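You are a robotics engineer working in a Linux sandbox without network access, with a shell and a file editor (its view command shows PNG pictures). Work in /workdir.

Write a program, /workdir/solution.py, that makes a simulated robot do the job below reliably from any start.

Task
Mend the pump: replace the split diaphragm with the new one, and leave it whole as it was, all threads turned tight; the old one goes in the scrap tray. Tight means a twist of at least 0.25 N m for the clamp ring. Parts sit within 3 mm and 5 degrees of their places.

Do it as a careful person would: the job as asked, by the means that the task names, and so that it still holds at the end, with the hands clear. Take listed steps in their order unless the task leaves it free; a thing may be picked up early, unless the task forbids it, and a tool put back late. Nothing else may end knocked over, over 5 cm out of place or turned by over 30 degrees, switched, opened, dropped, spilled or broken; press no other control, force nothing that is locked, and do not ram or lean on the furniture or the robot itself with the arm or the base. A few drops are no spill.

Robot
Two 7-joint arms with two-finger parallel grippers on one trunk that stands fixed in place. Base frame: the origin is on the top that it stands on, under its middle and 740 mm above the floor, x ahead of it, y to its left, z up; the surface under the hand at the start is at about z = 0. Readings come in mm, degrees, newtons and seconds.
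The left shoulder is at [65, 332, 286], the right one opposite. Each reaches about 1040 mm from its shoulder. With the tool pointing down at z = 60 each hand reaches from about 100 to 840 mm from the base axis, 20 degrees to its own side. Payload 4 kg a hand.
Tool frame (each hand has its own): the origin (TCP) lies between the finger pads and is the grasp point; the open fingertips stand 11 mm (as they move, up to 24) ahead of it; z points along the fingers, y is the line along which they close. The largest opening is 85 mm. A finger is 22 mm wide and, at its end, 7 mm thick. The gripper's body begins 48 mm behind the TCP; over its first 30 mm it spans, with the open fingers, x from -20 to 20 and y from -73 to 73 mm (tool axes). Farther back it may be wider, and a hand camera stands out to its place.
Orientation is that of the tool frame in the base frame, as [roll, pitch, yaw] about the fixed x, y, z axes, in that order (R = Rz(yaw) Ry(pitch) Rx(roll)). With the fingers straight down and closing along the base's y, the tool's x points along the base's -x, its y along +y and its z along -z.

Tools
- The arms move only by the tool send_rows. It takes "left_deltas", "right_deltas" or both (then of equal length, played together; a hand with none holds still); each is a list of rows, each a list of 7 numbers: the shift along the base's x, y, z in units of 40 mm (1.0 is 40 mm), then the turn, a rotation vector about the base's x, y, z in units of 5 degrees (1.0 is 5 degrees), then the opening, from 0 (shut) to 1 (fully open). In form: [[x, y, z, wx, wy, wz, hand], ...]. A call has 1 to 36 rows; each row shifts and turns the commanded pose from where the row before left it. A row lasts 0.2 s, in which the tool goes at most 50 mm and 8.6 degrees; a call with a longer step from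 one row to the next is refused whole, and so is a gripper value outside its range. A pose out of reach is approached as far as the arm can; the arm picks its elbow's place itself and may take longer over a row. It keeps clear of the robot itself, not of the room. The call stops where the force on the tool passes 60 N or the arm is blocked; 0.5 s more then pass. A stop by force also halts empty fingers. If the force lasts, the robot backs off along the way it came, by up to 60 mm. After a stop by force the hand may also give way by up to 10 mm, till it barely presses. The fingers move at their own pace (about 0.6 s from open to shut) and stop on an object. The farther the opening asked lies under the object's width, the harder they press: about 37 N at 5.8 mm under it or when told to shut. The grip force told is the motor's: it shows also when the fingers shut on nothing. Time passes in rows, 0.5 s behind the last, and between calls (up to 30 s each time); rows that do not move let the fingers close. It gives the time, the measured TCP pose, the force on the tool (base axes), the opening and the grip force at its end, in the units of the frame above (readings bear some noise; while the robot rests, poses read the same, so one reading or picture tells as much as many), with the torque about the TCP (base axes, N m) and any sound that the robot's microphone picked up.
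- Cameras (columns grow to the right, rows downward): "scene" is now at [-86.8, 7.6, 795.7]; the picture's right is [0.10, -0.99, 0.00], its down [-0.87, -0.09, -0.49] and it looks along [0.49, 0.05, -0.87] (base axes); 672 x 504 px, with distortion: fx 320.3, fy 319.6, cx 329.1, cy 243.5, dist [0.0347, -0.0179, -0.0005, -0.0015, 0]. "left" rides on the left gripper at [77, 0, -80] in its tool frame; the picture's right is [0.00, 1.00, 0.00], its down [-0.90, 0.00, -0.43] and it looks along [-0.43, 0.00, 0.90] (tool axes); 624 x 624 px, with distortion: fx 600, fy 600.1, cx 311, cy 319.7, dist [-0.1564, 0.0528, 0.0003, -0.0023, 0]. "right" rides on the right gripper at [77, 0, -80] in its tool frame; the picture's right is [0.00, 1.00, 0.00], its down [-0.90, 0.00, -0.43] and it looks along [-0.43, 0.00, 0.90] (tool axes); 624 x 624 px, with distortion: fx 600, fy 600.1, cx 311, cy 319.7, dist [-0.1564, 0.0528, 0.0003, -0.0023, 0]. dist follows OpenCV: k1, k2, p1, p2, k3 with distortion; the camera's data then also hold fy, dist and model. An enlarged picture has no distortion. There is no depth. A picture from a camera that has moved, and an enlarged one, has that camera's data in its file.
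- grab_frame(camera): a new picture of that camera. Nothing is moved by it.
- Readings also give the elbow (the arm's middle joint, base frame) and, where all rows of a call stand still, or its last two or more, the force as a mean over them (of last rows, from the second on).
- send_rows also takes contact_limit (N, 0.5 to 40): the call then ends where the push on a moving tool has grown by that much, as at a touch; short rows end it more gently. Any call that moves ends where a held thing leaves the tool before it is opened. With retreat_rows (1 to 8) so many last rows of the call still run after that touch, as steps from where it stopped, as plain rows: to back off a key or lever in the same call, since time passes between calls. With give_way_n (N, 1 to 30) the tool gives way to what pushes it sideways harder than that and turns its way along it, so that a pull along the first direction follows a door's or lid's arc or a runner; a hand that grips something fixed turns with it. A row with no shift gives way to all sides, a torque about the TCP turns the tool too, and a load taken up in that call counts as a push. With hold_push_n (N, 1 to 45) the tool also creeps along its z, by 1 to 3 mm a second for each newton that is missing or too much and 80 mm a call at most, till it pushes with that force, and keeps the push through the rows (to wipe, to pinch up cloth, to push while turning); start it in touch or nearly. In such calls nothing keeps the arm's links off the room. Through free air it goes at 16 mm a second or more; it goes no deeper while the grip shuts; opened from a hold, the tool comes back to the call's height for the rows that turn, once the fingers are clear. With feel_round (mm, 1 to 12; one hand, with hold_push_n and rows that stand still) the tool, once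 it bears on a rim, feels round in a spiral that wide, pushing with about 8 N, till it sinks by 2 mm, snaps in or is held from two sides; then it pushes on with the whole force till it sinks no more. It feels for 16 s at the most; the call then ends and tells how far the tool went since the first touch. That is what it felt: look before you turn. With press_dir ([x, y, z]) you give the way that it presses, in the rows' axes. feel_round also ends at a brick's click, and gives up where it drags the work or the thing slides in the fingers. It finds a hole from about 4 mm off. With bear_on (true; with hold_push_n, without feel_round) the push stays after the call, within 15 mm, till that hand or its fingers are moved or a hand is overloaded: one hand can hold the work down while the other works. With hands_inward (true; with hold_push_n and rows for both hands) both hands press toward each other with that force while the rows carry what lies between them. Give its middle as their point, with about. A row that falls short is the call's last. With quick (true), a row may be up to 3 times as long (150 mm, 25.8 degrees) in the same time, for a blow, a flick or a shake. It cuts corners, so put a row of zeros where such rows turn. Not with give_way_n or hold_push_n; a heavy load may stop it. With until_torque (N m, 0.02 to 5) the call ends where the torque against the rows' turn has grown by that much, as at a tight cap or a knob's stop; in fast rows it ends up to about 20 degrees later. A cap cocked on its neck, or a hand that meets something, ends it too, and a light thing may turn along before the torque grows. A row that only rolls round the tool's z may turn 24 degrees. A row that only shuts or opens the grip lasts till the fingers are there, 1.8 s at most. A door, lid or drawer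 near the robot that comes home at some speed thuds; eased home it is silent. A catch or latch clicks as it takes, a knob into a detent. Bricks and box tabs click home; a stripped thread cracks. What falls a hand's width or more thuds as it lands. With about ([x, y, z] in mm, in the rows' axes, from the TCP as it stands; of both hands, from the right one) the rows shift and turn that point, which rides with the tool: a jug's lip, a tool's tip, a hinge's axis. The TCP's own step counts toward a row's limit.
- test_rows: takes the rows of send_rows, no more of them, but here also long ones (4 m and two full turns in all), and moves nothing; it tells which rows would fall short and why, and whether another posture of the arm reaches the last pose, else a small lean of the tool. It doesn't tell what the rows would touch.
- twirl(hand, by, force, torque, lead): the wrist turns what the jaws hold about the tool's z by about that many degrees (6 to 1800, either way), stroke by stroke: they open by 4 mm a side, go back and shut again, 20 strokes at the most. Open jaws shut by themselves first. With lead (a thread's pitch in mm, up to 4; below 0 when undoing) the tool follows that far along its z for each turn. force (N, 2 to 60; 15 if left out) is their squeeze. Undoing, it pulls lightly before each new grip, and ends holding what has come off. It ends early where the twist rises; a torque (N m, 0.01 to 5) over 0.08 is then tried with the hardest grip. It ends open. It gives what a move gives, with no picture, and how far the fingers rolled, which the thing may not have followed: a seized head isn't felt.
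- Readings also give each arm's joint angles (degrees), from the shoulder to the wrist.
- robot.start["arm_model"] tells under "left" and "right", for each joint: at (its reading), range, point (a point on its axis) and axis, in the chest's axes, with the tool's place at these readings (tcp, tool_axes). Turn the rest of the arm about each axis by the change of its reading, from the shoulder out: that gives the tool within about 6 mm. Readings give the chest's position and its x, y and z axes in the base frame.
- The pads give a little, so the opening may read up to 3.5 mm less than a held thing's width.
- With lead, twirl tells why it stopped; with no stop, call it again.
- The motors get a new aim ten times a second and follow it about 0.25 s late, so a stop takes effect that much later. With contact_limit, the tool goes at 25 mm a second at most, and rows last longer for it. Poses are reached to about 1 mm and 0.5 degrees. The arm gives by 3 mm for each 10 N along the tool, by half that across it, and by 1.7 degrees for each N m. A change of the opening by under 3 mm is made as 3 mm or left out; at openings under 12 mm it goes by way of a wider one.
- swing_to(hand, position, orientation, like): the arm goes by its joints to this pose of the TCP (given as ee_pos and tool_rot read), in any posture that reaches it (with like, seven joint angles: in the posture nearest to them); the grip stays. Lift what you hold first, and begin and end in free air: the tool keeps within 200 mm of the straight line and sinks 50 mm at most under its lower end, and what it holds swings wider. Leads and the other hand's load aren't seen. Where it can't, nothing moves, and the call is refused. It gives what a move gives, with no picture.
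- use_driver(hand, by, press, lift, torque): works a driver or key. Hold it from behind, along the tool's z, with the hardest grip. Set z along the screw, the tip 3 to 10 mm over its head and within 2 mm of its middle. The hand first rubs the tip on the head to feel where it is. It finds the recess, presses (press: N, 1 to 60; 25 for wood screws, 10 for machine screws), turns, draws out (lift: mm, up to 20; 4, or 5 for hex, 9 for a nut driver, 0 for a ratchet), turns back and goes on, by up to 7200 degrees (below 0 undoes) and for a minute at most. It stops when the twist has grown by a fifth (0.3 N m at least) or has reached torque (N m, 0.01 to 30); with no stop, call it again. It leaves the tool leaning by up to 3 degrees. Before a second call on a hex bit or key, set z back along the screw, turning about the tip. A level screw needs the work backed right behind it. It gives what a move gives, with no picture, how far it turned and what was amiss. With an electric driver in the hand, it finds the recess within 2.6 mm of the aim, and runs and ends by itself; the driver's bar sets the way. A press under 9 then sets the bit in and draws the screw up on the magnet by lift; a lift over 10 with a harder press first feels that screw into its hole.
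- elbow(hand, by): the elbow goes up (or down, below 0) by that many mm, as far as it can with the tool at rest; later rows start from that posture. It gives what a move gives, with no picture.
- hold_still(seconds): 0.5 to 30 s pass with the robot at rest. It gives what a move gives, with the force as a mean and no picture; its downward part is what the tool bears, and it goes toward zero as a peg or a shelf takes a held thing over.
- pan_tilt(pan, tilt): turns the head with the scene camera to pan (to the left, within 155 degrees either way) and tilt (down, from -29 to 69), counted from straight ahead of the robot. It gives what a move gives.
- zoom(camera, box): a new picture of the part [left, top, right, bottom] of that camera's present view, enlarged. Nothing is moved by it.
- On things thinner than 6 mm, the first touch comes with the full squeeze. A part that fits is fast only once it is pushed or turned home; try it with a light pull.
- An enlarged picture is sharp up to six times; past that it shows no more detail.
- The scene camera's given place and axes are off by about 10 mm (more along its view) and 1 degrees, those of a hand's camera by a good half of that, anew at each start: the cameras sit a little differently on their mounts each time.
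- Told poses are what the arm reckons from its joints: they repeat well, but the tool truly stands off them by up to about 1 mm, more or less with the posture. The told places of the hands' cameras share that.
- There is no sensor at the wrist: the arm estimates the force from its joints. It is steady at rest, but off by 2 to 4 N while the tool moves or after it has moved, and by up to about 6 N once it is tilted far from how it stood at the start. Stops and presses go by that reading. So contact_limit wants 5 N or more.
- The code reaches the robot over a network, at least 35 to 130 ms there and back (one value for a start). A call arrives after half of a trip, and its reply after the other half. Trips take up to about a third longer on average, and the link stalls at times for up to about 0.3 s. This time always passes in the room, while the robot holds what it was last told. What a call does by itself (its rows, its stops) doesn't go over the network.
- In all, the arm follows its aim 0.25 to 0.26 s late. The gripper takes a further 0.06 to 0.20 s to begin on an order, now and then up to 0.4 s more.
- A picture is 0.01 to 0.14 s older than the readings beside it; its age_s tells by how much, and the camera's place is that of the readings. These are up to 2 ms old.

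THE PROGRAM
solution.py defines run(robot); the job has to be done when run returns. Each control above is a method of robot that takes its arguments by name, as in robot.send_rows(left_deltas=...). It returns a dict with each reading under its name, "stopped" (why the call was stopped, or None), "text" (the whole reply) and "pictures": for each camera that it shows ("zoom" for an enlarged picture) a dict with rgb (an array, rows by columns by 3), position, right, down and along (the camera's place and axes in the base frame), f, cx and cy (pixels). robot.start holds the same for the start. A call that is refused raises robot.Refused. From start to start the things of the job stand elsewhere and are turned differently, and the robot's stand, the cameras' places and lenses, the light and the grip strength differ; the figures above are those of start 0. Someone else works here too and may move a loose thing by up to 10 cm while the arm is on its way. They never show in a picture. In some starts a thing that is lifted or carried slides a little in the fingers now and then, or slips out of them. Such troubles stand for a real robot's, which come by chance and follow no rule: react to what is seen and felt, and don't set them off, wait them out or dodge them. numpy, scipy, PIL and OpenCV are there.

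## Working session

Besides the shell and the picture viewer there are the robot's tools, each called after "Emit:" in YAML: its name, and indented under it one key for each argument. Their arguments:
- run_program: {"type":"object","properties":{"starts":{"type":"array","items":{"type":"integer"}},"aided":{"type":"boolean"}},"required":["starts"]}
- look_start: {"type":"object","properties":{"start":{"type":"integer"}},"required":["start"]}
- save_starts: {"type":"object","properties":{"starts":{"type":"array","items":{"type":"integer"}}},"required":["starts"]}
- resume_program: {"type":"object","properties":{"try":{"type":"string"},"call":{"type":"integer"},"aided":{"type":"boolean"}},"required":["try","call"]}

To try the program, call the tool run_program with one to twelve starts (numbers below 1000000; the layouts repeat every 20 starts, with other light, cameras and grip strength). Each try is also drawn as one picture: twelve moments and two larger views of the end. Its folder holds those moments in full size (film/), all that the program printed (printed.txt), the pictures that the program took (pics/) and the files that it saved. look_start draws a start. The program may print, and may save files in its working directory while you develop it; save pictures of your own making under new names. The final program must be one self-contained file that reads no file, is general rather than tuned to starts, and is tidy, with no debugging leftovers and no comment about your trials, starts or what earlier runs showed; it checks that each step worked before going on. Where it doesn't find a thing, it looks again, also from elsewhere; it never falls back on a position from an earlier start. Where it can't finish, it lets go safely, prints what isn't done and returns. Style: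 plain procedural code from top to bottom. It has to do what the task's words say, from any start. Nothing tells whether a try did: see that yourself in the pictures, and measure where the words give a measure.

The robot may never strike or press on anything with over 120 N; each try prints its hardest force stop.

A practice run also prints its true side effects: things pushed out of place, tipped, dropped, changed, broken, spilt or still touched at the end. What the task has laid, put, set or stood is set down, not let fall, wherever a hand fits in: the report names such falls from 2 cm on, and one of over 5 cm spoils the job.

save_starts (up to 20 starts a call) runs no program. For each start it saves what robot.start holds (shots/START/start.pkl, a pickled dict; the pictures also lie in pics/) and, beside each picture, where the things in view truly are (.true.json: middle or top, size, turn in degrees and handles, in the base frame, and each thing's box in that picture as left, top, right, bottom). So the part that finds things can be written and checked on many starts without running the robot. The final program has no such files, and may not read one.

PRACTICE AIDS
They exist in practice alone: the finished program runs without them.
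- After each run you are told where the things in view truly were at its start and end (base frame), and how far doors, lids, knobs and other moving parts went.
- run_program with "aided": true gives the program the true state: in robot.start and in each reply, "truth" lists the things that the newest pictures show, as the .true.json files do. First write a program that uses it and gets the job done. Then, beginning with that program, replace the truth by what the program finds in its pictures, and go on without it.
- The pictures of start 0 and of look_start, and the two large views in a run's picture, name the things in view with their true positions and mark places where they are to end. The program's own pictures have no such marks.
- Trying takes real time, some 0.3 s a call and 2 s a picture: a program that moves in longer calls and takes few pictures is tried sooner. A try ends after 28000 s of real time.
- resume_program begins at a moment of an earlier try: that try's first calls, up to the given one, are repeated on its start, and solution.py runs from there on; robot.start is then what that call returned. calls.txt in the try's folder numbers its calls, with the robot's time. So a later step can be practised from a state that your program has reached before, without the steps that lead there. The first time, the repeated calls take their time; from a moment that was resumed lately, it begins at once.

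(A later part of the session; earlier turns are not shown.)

Emit:
run_program:
  starts: [1000,1001,1002,1003,1004,1005,1006,1007,1008,1009,1010,1011]

```text
start 1000: the program ran to its end; ended at 485 s after 279 calls; force stops 0; side effects: none; picture: runs/044_start1000/film.png
truly, at the start (base frame, mm): new diaphragm middle [320.0, -156.0, 10.0], turned -177.0 degrees; pump head middle [320.0, 100.0, 123.0], turned -90.0 degrees; clamp ring middle [320.0, 100.0, 101.0], turned -90.0 degrees; scrap tray inside top [350.0, 370.0, 4.0], turned -90.0 degrees; pump leaflet middle [517.0, 11.0, 133.0], turned -106.0 degrees; scrap tray middle [350.0, 370.0, 13.0], turned -90.0 degrees
truly, at the end (base frame, mm): pump head middle [320.0, 100.0, 123.0], turned -89.0 degrees; clamp ring middle [320.0, 100.0, 101.0], turned 22.0 degrees; split diaphragm middle [351.0, 370.0, 14.0], turned -82.0 degrees; scrap tray inside top [350.0, 370.0, 4.0], turned -90.0 degrees; pump leaflet middle [517.0, 11.0, 133.0], turned -106.0 degrees; scrap tray middle [350.0, 370.0, 13.0], turned -90.0 degrees
The pump is mended; the clamp ring was tightened with 0.73 N m.

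start 1001: the program ran to its end; ended at 443 s after 272 calls; force stops 0; side effects: none; picture: runs/044_start1001/film.png
truly, at the start (base frame, mm): new diaphragm middle [537.0, -424.0, 10.0], turned 16.0 degrees; pump head middle [403.0, -233.0, 123.0], turned -45.0 degrees; clamp ring middle [403.0, -233.0, 101.0], turned -45.0 degrees; scrap tray inside top [233.0, -21.0, 4.0], turned -45.0 degrees; pump leaflet middle [500.0, -30.0, 133.0], turned -40.0 degrees; scrap tray middle [233.0, -21.0, 13.0], turned -45.0 degrees
truly, at the end (base frame, mm): pump head middle [403.0, -234.0, 123.0], turned -45.0 degrees; clamp ring middle [403.0, -233.0, 101.0], turned 65.0 degrees; split diaphragm middle [235.0, -21.0, 14.0], turned 1.0 degrees; scrap tray inside top [233.0, -21.0, 4.0], turned -45.0 degrees; pump leaflet middle [500.0, -30.0, 133.0], turned -40.0 degrees; scrap tray middle [233.0, -21.0, 13.0], turned -45.0 degrees
The pump is mended; the clamp ring was tightened with 1.23 N m.

start 1002: the program ran to its end; ended at 566 s after 356 calls; force stops 0; side effects: none; picture: runs/044_start1002/film.png
truly, at the start (base frame, mm): new diaphragm middle [488.0, -369.0, 10.0], turned -27.0 degrees; pump head middle [332.0, -233.0, 123.0], turned -45.0 degrees; clamp ring middle [332.0, -233.0, 101.0], turned -45.0 degrees; scrap tray inside top [163.0, -21.0, 4.0], turned -45.0 degrees; pump leaflet middle [558.0, -123.0, 133.0], turned -43.0 degrees
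truly, at the end (base frame, mm): pump head middle [333.0, -233.0, 123.0], turned -45.0 degrees; clamp ring middle [332.0, -233.0, 101.0], turned 62.0 degrees; split diaphragm middle [163.0, -21.0, 14.0], turned -33.0 degrees; scrap tray inside top [163.0, -21.0, 4.0], turned -45.0 degrees; pump leaflet middle [558.0, -123.0, 133.0], turned -43.0 degrees; scrap tray middle [163.0, -21.0, 13.0], turned -45.0 degrees
The pump is mended; the clamp ring was tightened with 0.73 N m.

start 1003: the program ran to its end; ended at 475 s after 285 calls; force stops 0; side effects: none; picture: runs/044_start1003/film.png
truly, at the start (base frame, mm): new diaphragm middle [142.0, -170.0, 10.0], turned 120.0 degrees; pump head middle [270.0, -150.0, 123.0], turned -90.0 degrees; clamp ring middle [270.0, -150.0, 101.0], turned -90.0 degrees; scrap tray inside top [300.0, 120.0, 4.0], turned -90.0 degrees; pump leaflet middle [500.0, -229.0, 133.0], turned -98.0 degrees; scrap tray middle [300.0, 120.0, 13.0], turned -90.0 degrees
truly, at the end (base frame, mm): pump head middle [270.0, -150.0, 123.0], turned -90.0 degrees; clamp ring middle [270.0, -150.0, 101.0], turned 17.0 degrees; split diaphragm middle [300.0, 120.0, 14.0], turned -72.0 degrees; scrap tray inside top [300.0, 120.0, 4.0], turned -90.0 degrees; pump leaflet middle [500.0, -229.0, 133.0], turned -98.0 degrees; scrap tray middle [300.0, 120.0, 13.0], turned -90.0 degrees
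The pump is mended; the clamp ring was tightened with 0.77 N m.

start 1004: the program ran to its end; ended at 478 s after 288 calls; force stops 0; side effects: none; picture: runs/044_start1004/film.png
truly, at the start (base frame, mm): pump head middle [220.0, -500.0, 123.0], turned -90.0 degrees; clamp ring middle [220.0, -500.0, 101.0], turned -90.0 degrees; scrap tray inside top [250.0, -230.0, 4.0], turned -90.0 degrees; pump leaflet middle [485.0, -569.0, 133.0], turned -93.0 degrees
truly, at the end (base frame, mm): pump head middle [220.0, -500.0, 123.0], turned -90.0 degrees; clamp ring middle [220.0, -500.0, 101.0], turned 19.0 degrees; split diaphragm middle [250.0, -231.0, 14.0], turned -16.0 degrees; scrap tray inside top [250.0, -230.0, 4.0], turned -90.0 degrees; pump leaflet middle [485.0, -569.0, 133.0], turned -93.0 degrees; scrap tray middle [250.0, -230.0, 13.0], turned -90.0 degrees; fuse block middle [275.0, 338.0, 9.0], turned -90.0 degrees
The pump is mended; the clamp ring was tightened with 0.72 N m.

start 1005: the program ran to its end; ended at 514 s after 316 calls; force stops 0; side effects: none; picture: runs/044_start1005/film.png
truly, at the start (base frame, mm): new diaphragm middle [389.0, -280.0, 10.0], turned -83.0 degrees; pump head middle [332.0, -163.0, 123.0], turned -45.0 degrees; clamp ring middle [332.0, -163.0, 101.0], turned -45.0 degrees; scrap tray inside top [163.0, 49.0, 4.0], turned -45.0 degrees; pump leaflet middle [595.0, -69.0, 133.0], turned -60.0 degrees
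truly, at the end (base frame, mm): pump head middle [333.0, -162.0, 123.0], turned -45.0 degrees; clamp ring middle [332.0, -163.0, 101.0], turned 63.0 degrees; split diaphragm middle [163.0, 49.0, 14.0], turned -44.0 degrees; scrap tray inside top [163.0, 50.0, 4.0], turned -45.0 degrees; pump leaflet middle [595.0, -69.0, 133.0], turned -60.0 degrees; scrap tray middle [163.0, 50.0, 13.0], turned -45.0 degrees
The pump is mended; the clamp ring was tightened with 0.72 N m.

start 1006: the program ran to its end; ended at 464 s after 286 calls; force stops 0; side effects: none; picture: runs/044_start1006/film.png
truly, at the start (base frame, mm): new diaphragm middle [627.0, 426.0, 10.0], turned 64.0 degrees; pump head middle [481.0, 509.0, 123.0], turned 45.0 degrees; clamp ring middle [481.0, 509.0, 101.0], turned 45.0 degrees; scrap tray inside top [269.0, 339.0, 4.0], turned 45.0 degrees; pump leaflet middle [405.0, 689.0, 133.0], turned 48.0 degrees; scrap tray middle [269.0, 339.0, 13.0], turned 45.0 degrees
truly, at the end (base frame, mm): pump head middle [481.0, 509.0, 123.0], turned 44.0 degrees; clamp ring middle [481.0, 509.0, 101.0], turned 151.0 degrees; split diaphragm middle [269.0, 341.0, 14.0], turned 17.0 degrees; scrap tray inside top [269.0, 339.0, 4.0], turned 45.0 degrees; pump leaflet middle [405.0, 689.0, 133.0], turned 48.0 degrees; scrap tray middle [269.0, 339.0, 13.0], turned 45.0 degrees
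The pump is mended; the clamp ring was tightened with 0.98 N m.

start 1007: the program ran to its end; ended at 452 s after 283 calls; force stops 0; side effects: none; picture: runs/044_start1007/film.png
truly, at the start (base frame, mm): new diaphragm middle [398.0, -155.0, 10.0], turned -89.0 degrees; pump head middle [438.0, -269.0, 123.0], turned -45.0 degrees; clamp ring middle [438.0, -269.0, 101.0], turned -45.0 degrees; scrap tray inside top [269.0, -57.0, 4.0], turned -45.0 degrees; pump leaflet middle [619.0, -82.0, 133.0], turned -50.0 degrees; scrap tray middle [269.0, -57.0, 13.0], turned -45.0 degrees
truly, at the end (base frame, mm): new diaphragm middle [439.0, -268.0, 98.0], turned -113.0 degrees; pump head middle [438.0, -269.0, 123.0], turned -45.0 degrees; clamp ring middle [438.0, -269.0, 101.0], turned 62.0 degrees; split diaphragm middle [270.0, -55.0, 14.0], turned -6.0 degrees; scrap tray inside top [269.0, -57.0, 4.0], turned -45.0 degrees; pump leaflet middle [619.0, -82.0, 133.0], turned -50.0 degrees; scrap tray middle [269.0, -57.0, 13.0], turned -45.0 degrees
The pump is mended; the clamp ring was tightened with 0.88 N m.

start 1008: the program ran to its end; ended at 445 s after 274 calls; force stops 0; side effects: none; picture: runs/044_start1008/film.png
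truly, at the start (base frame, mm): new diaphragm middle [408.0, -165.0, 10.0], turned -68.0 degrees; pump head middle [270.0, -150.0, 123.0], turned -90.0 degrees; clamp ring middle [270.0, -150.0, 101.0], turned -90.0 degrees; scrap tray inside top [300.0, 120.0, 4.0], turned -90.0 degrees; pump leaflet middle [568.0, -210.0, 133.0], turned -88.0 degrees; scrap tray middle [300.0, 120.0, 13.0], turned -90.0 degrees
truly, at the end (base frame, mm): pump head middle [270.0, -150.0, 123.0], turned -90.0 degrees; clamp ring middle [270.0, -150.0, 101.0], turned 31.0 degrees; split diaphragm middle [301.0, 119.0, 14.0], turned -72.0 degrees; scrap tray inside top [300.0, 120.0, 4.0], turned -90.0 degrees; pump leaflet middle [568.0, -210.0, 133.0], turned -88.0 degrees; scrap tray middle [300.0, 120.0, 13.0], turned -90.0 degrees
The pump is mended; the clamp ring was tightened with 0.75 N m.

start 1009: the program ran to its end; ended at 445 s after 269 calls; force stops 0; side effects: none; picture: runs/044_start1009/film.png
truly, at the start (base frame, mm): new diaphragm middle [136.0, -181.0, 10.0], turned 61.0 degrees; pump head middle [270.0, -150.0, 123.0], turned -90.0 degrees; clamp ring middle [270.0, -150.0, 101.0], turned -90.0 degrees; scrap tray inside top [300.0, 120.0, 4.0], turned -90.0 degrees; pump leaflet middle [519.0, -46.0, 133.0], turned -79.0 degrees; scrap tray middle [300.0, 120.0, 13.0], turned -90.0 degrees
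truly, at the end (base frame, mm): pump head middle [269.0, -150.0, 123.0], turned -90.0 degrees; clamp ring middle [270.0, -150.0, 101.0], turned 18.0 degrees; split diaphragm middle [300.0, 119.0, 14.0], turned -72.0 degrees; scrap tray inside top [300.0, 120.0, 4.0], turned -90.0 degrees; pump leaflet middle [519.0, -46.0, 133.0], turned -79.0 degrees; scrap tray middle [300.0, 120.0, 13.0], turned -90.0 degrees
The pump is mended; the clamp ring was tightened with 0.74 N m.

start 1010: the program ran to its end; ended at 481 s after 293 calls; force stops 0; side effects: none; picture: runs/044_start1010/film.png
truly, at the start (base frame, mm): new diaphragm middle [240.0, -89.0, 10.0], turned 113.0 degrees; pump head middle [270.0, 50.0, 123.0], turned -90.0 degrees; clamp ring middle [270.0, 50.0, 101.0], turned -90.0 degrees; scrap tray inside top [300.0, 320.0, 4.0], turned -90.0 degrees; pump leaflet middle [498.0, 152.0, 133.0], turned -83.0 degrees; scrap tray middle [300.0, 320.0, 13.0], turned -90.0 degrees
truly, at the end (base frame, mm): pump head middle [270.0, 50.0, 123.0], turned -90.0 degrees; clamp ring middle [270.0, 50.0, 101.0], turned 14.0 degrees; split diaphragm middle [311.0, 295.0, 14.0], turned -38.0 degrees; scrap tray inside top [300.0, 320.0, 4.0], turned -90.0 degrees; pump leaflet middle [498.0, 152.0, 133.0], turned -83.0 degrees; scrap tray middle [300.0, 320.0, 13.0], turned -90.0 degrees
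The pump is mended; the clamp ring was tightened with 1.02 N m.

start 1011: the program ran to its end; ended at 497 s after 304 calls; force stops 0; side effects: none; picture: runs/044_start1011/film.png
truly, at the start (base frame, mm): new diaphragm middle [286.0, -243.0, 10.0], turned 57.0 degrees; pump head middle [220.0, -100.0, 123.0], turned -90.0 degrees; clamp ring middle [220.0, -100.0, 101.0], turned -90.0 degrees; scrap tray inside top [250.0, 170.0, 4.0], turned -90.0 degrees; pump leaflet middle [471.0, 3.0, 133.0], turned -77.0 degrees
truly, at the end (base frame, mm): pump head middle [220.0, -99.0, 123.0], turned -90.0 degrees; clamp ring middle [220.0, -100.0, 101.0], turned 27.0 degrees; split diaphragm middle [263.0, 171.0, 14.0], turned -55.0 degrees; scrap tray inside top [250.0, 170.0, 4.0], turned -90.0 degrees; pump leaflet middle [471.0, 3.0, 133.0], turned -77.0 degrees; scrap tray middle [250.0, 170.0, 13.0], turned -90.0 degrees
The pump is mended; the clamp ring was tightened with 0.68 N m.
```

```bash
cd /workdir; ls runs/044_start1002/pics | grep png | tr '\n' ' ' | cut -c1-700; echo; cat runs/044_start1002/pics/$(ls runs/044_start1002/pics | grep json | tail -1) | tr -d ' \n' | cut -c1-600; echo; head -3 runs/044_start1002/calls.txt
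```

```text
000_left.png 000_right.png 000_scene.png 006_right.png 009_right.png 013_right.png 016_right.png 020_right.png 023_right.png 027_right.png 031_right.png 090_right.png 095_right.png 113_right.png 117_right.png 135_right.png 140_right.png 150_right.png 162_right.png 166_right.png 175_right.png 185_right.png 189_right.png 198_right.png 208_right.png 212_right.png 221_right.png 230_right.png 239_right.png 248_right.png 257_right.png 266_right.png 275_right.png 284_right.png 293_right.png 302_right.png 311_right.png 320_right.png 324_right.png 333_right.png 343_right.png 347_right.png 389_right.png 394_right.png 

{"position":[386.1,-178.4,262.5],"right":[0.7118,-0.7024,0.0004],"down":[-0.6334,-0.6415,0.433],"along":[-0.3039,-0.3084,-0.9014],"f":600.0,"cx":311.0,"cy":319.7,"fy":600.1,"dist":[-0.1564,0.0528,0.0003,-0.0023,0],"model":"radial","age_s":0.025}

1 0.3 s test_rows
2 3.7 s send_rows
3 3.9 s test_rows
```

```bash
cd /workdir; cat > verify.py <<'E'
# independent look at the hidden parts: pictures of the pump's mouth, rectified on the level of the block's top
import sys,glob,json,re,cv2,numpy as np
PUMP={0:(320,100),1:(403,-233),2:(332,-233),3:(270,-150),4:(220,-500),5:(332,-163),6:(481,509),7:(438,-269),8:(270,-150),9:(270,-150),10:(270,50),11:(220,-100),
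      12:(220,0),13:(368,-198),14:(270,-150),15:(368,-269),16:(438,-269),17:(270,-150),18:(332,-163),19:(220,-100)}
def rect(f,p,z):
    j=json.load(open(f[:-3]+'json')); im=cv2.imread(f); A=np.array([j['right'],j['down'],j['along']]); c=np.array(j['position'])
    if not 130<np.linalg.norm(c-[*p,z])<200: return None
    g=(np.arange(160)-79.5)*0.4; X,Y=np.meshgrid(g,-g)
    P=(np.stack([X+p[0],Y+p[1],0*X+z],-1)-c)@A.T
    px,_=cv2.projectPoints(P.reshape(-1,3),np.zeros(3),np.zeros(3),np.array([[j['f'],0,j['cx']],[0,j['fy'],j['cy']],[0,0,1]]),np.array(j['dist'],float))
    px=px.reshape(160,160,2).astype(np.float32)
    if px[80,80].min()<60 or px[80,80].max()>560: return None
    return cv2.remap(im,px[...,0],px[...,1],cv2.INTER_LINEAR)
def spots(im):
    g=cv2.cvtColor(im,cv2.COLOR_BGR2GRAY); ref=np.percentile(g[50:110,50:110],70)
    n,l,s,c=cv2.connectedComponentsWithStats((g<0.45*ref).astype(np.uint8))
    c=(c[(s[:,4]>90)&(s[:,4]<420)]-79.5)*[0.4,-0.4]; c=c[np.linalg.norm(c,axis=1)<19]
    if len(c)!=5: return None
    d=c-c.mean(0); return np.degrees(np.angle(np.exp(5j*np.arctan2(d[:,1],d[:,0])).sum()))/5, np.linalg.norm(d,axis=1).mean()
rows=[]
for run in sys.argv[1:]:
    s=int(run.split('start')[1]); p=PUMP[s%20]; blocks=[]; news=[]
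    for f in sorted(glob.glob(run+'/pics/*t.png'))[2:]:
        im=rect(f,p,115)
        if im is None: continue
        sp=spots(im)
        if sp and abs(sp[1]-10.5)<0.6: blocks.append((f,im,sp))
        im=rect(f,p,108); b,g,r=im[70:90,70:90].reshape(-1,3).mean(0)
        if r>1.4*g and g>1.4*b: news.append((f,im))
    if len(blocks)<2 or not news: print(s,'MISSING',len(blocks),len(news)); continue
    new=[n for n in news if n[0]<blocks[-1][0]][-1]
    print(s,'block turn after - before %.1f deg'%((blocks[-1][2][0]-blocks[0][2][0]+36)%72-36),'spot radius %.2f -> %.2f'%(blocks[0][2][1],blocks[-1][2][1]),'pics',*[x[0].split('/')[-1][:3] for x in (blocks[0],new,blocks[-1])])
    t=np.hstack([blocks[0][1],new[1],blocks[-1][1]]); t=cv2.resize(t,None,fx=0.8,fy=0.8,interpolation=cv2.INTER_AREA); cv2.putText(t,str(s),(2,12),0,0.45,(0,255,255),1); rows.append(np.pad(t,((2,2),(4,4),(0,0))))
while len(rows)%3: rows.append(0*rows[0])
cv2.imwrite('v/a.png',np.vstack([np.hstack(rows[i:i+3]) for i in range(0,len(rows),3)]))
E
python3 verify.py runs/044_start*
```

```text
Traceback (most recent call last):
  File "/workdir/verify.py", line 28, in <module>
    im=rect(f,p,108); b,g,r=im[70:90,70:90].reshape(-1,3).mean(0)
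                            ~~^^^^^^^^^^^^^
TypeError: 'NoneType' object is not subscriptable
```

```bash
cd /workdir; sed -i 's/        im=rect(f,p,108); b,g,r=/        im=rect(f,p,108)\n        if im is None: continue\n        b,g,r=/' verify.py; python3 verify.py runs/044_start*
```

```text
1000 MISSING 1 1
1001 block turn after - before -0.2 deg spot radius 10.05 -> 10.03 pics 115 186 209
1002 MISSING 0 2
1003 block turn after - before 0.4 deg spot radius 10.08 -> 10.10 pics 120 198 221
1004 block turn after - before -0.7 deg spot radius 10.10 -> 10.09 pics 121 194 217
1005 MISSING 0 3
1006 block turn after - before 0.8 deg spot radius 10.42 -> 10.42 pics 115 192 215
1007 block turn after - before 0.4 deg spot radius 10.33 -> 10.32 pics 120 190 222
1008 MISSING 0 2
1009 block turn after - before 0.2 deg spot radius 10.32 -> 10.32 pics 117 188 211
1010 block turn after - before 0.2 deg spot radius 10.28 -> 10.27 pics 121 198 233
1011 MISSING 0 2
```

```bash
cd /workdir; python3 - <<'E'
from ed import *
between('verify.py','def spots(','rows=[]','''def spots(im):
    g=cv2.cvtColor(im,cv2.COLOR_BGR2GRAY); ref=np.percentile(g[50:110,50:110],70)
    for th in (0.45,0.35,0.55,0.28):
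        n,l,s,c=cv2.connectedComponentsWithStats((g<th*ref).astype(np.uint8))
        round_=(s[:,4]>90)&(s[:,4]<420)&(s[:,4]>0.65*s[:,2]*s[:,3])
        c=(c[round_]-79.5)*[0.4,-0.4]; c=c[np.linalg.norm(c,axis=1)<26]
        if len(c)==5:
            d=c-c.mean(0); return np.degrees(np.angle(np.exp(5j*np.arctan2(d[:,1],d[:,0])).sum()))/5, np.linalg.norm(d,axis=1).mean()
''')
sub('verify.py','abs(sp[1]-10.5)<0.6','abs(sp[1]-10.5)<1.6')
sub('verify.py','px[80,80].min()<60 or px[80,80].max()>560','px[80,80].min()<40 or px[80,80].max()>580')
E
python3 verify.py runs/044_start*
```

```text
1000 block turn after - before -0.2 deg spot radius 10.67 -> 10.69 pics 121 194 216
1001 block turn after - before -0.2 deg spot radius 10.05 -> 10.03 pics 115 186 209
1002 block turn after - before -0.3 deg spot radius 10.73 -> 10.70 pics 117 185 208
1003 block turn after - before 0.4 deg spot radius 10.08 -> 10.10 pics 120 198 221
1004 block turn after - before -0.7 deg spot radius 10.10 -> 10.09 pics 121 194 217
1005 block turn after - before 0.0 deg spot radius 9.80 -> 9.81 pics 121 216 239
1006 block turn after - before 0.8 deg spot radius 10.42 -> 10.42 pics 115 192 215
1007 block turn after - before 0.4 deg spot radius 10.33 -> 10.32 pics 120 190 222
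1008 block turn after - before 0.5 deg spot radius 11.39 -> 11.42 pics 117 193 215
1009 block turn after - before 0.2 deg spot radius 10.32 -> 10.32 pics 117 188 211
1010 block turn after - before 0.2 deg spot radius 10.28 -> 10.27 pics 121 198 233
1011 block turn after - before -0.9 deg spot radius 11.23 -> 11.21 pics 121 194 217
```

View /workdir/v/a.png

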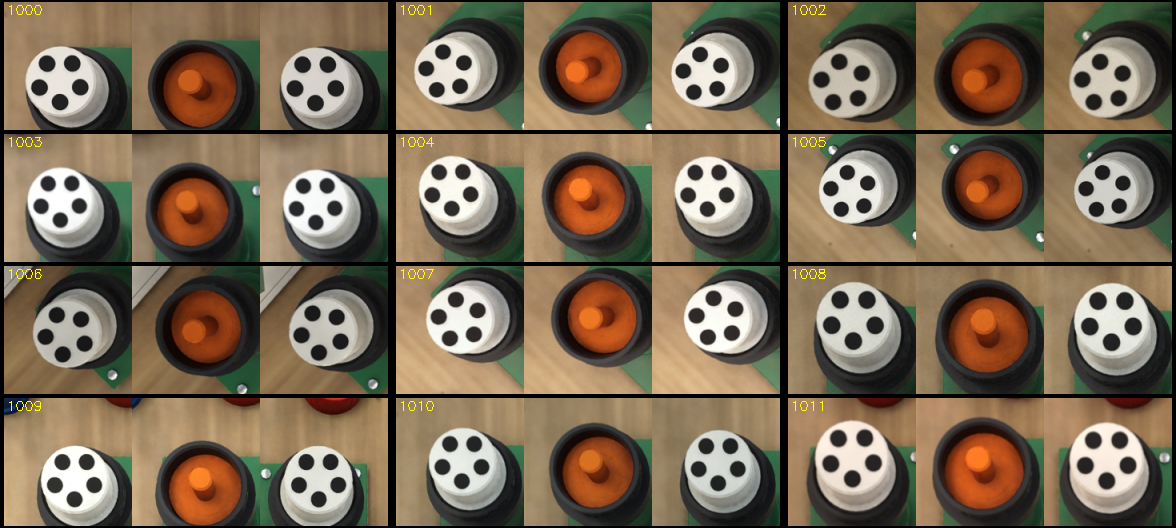

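View /workdir/runs/044_start1002/film.png

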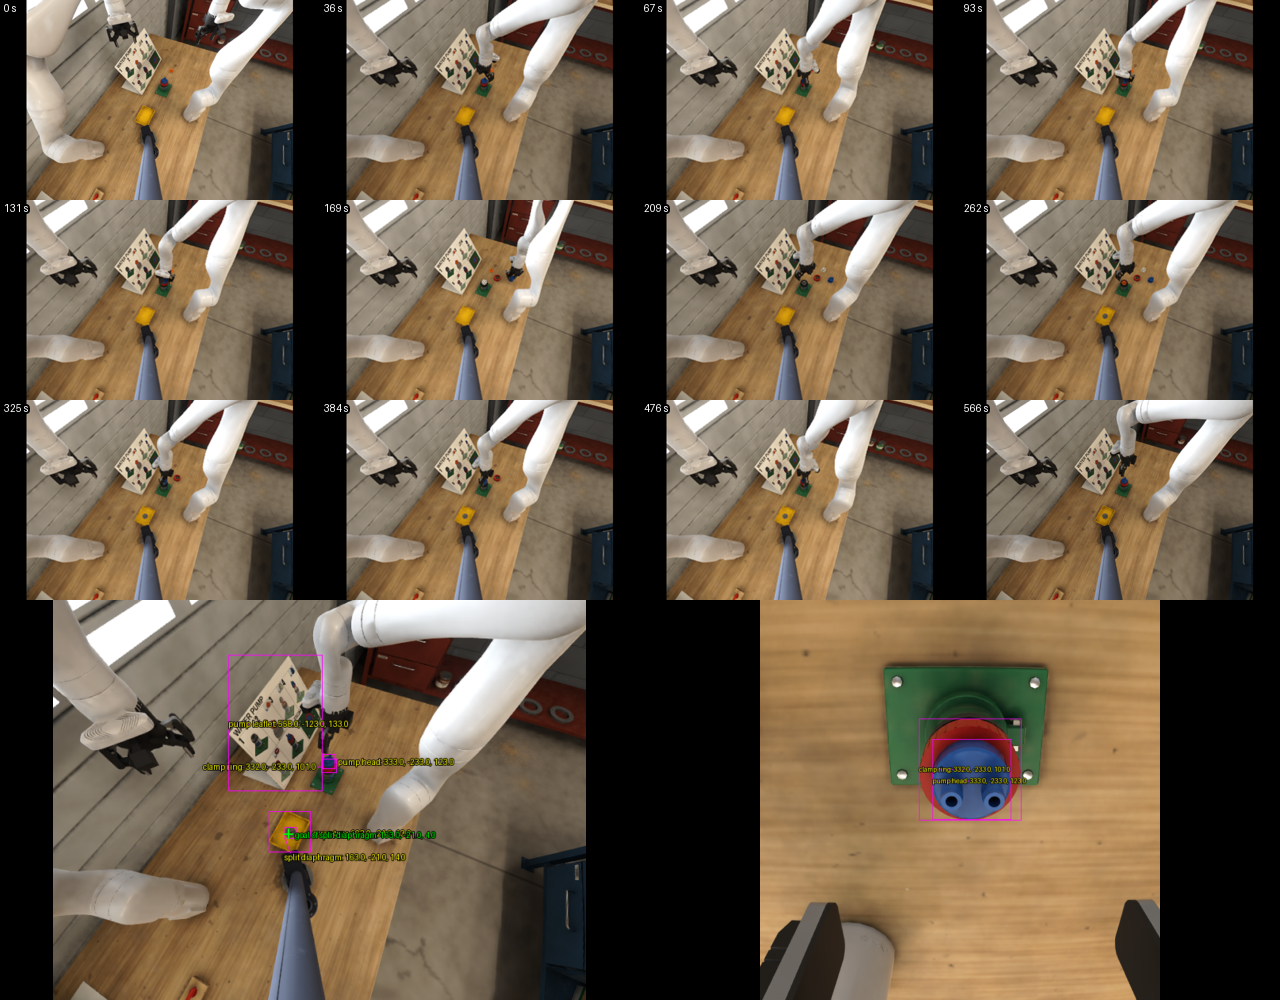

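```bash
cd /workdir; ls; cmp solution.py final_v1.py && echo same; wc -l solution.py src/*.py; for d in runs/044_start*; do echo "$d: $(wc -l < $d/calls.txt) calls; $(cat $d/printed.txt | tr '\n' '|')"; done
```

```text
__pycache__
build.sh
cal0.py
col0.py
dims.py
ed.py
exp.py
exp_head.py
exp_rel.py
final_v1.py
fk.py
leaf0.py
lib.py
logmont.py
mkres.py
mont.py
p1.py
pics
rep.sh
rep2.sh
runs
shots
solution.py
solution_dev_backup.py
src
src_v1
src_v2
src_v3
src_v4
start0
t10.py
t11.py
t12.py
t13.py
t14.py
t15.py
t16.py
t17.py
t18.py
t19.py
t2.py
t20.py
t21.py
t22.py
t23.py
t3.py
t4.py
t5.py
t6.py
t7.py
t8.py
t9.py
t_fit.py
t_survey.py
truth.py
v
verify.py
viz.py
same
  1586 solution.py
    93 src/a_head.py
   202 src/b_see.py
   188 src/c_fit.py
   290 src/d_move.py
   182 src/e_survey.py
   631 src/f_job.py
     3 src/x_cal.py
    10 src/y_res.py
   115 src/z_dev.py
  3300 total
runs/044_start1000: 279 calls; The pump is mended; the clamp ring was tightened with 0.73 N m.|
runs/044_start1001: 272 calls; The pump is mended; the clamp ring was tightened with 1.23 N m.|
runs/044_start1002: 356 calls; The pump is mended; the clamp ring was tightened with 0.73 N m.|
runs/044_start1003: 285 calls; The pump is mended; the clamp ring was tightened with 0.77 N m.|
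runs/044_start1004: 288 calls; The pump is mended; the clamp ring was tightened with 0.72 N m.|
runs/044_start1005: 316 calls; The pump is mended; the clamp ring was tightened with 0.72 N m.|
runs/044_start1006: 286 calls; The pump is mended; the clamp ring was tightened with 0.98 N m.|
runs/044_start1007: 283 calls; The pump is mended; the clamp ring was tightened with 0.88 N m.|
runs/044_start1008: 274 calls; The pump is mended; the clamp ring was tightened with 0.75 N m.|
runs/044_start1009: 269 calls; The pump is mended; the clamp ring was tightened with 0.74 N m.|
runs/044_start1010: 293 calls; The pump is mended; the clamp ring was tightened with 1.02 N m.|
runs/044_start1011: 304 calls; The pump is mended; the clamp ring was tightened with 0.68 N m.|
```

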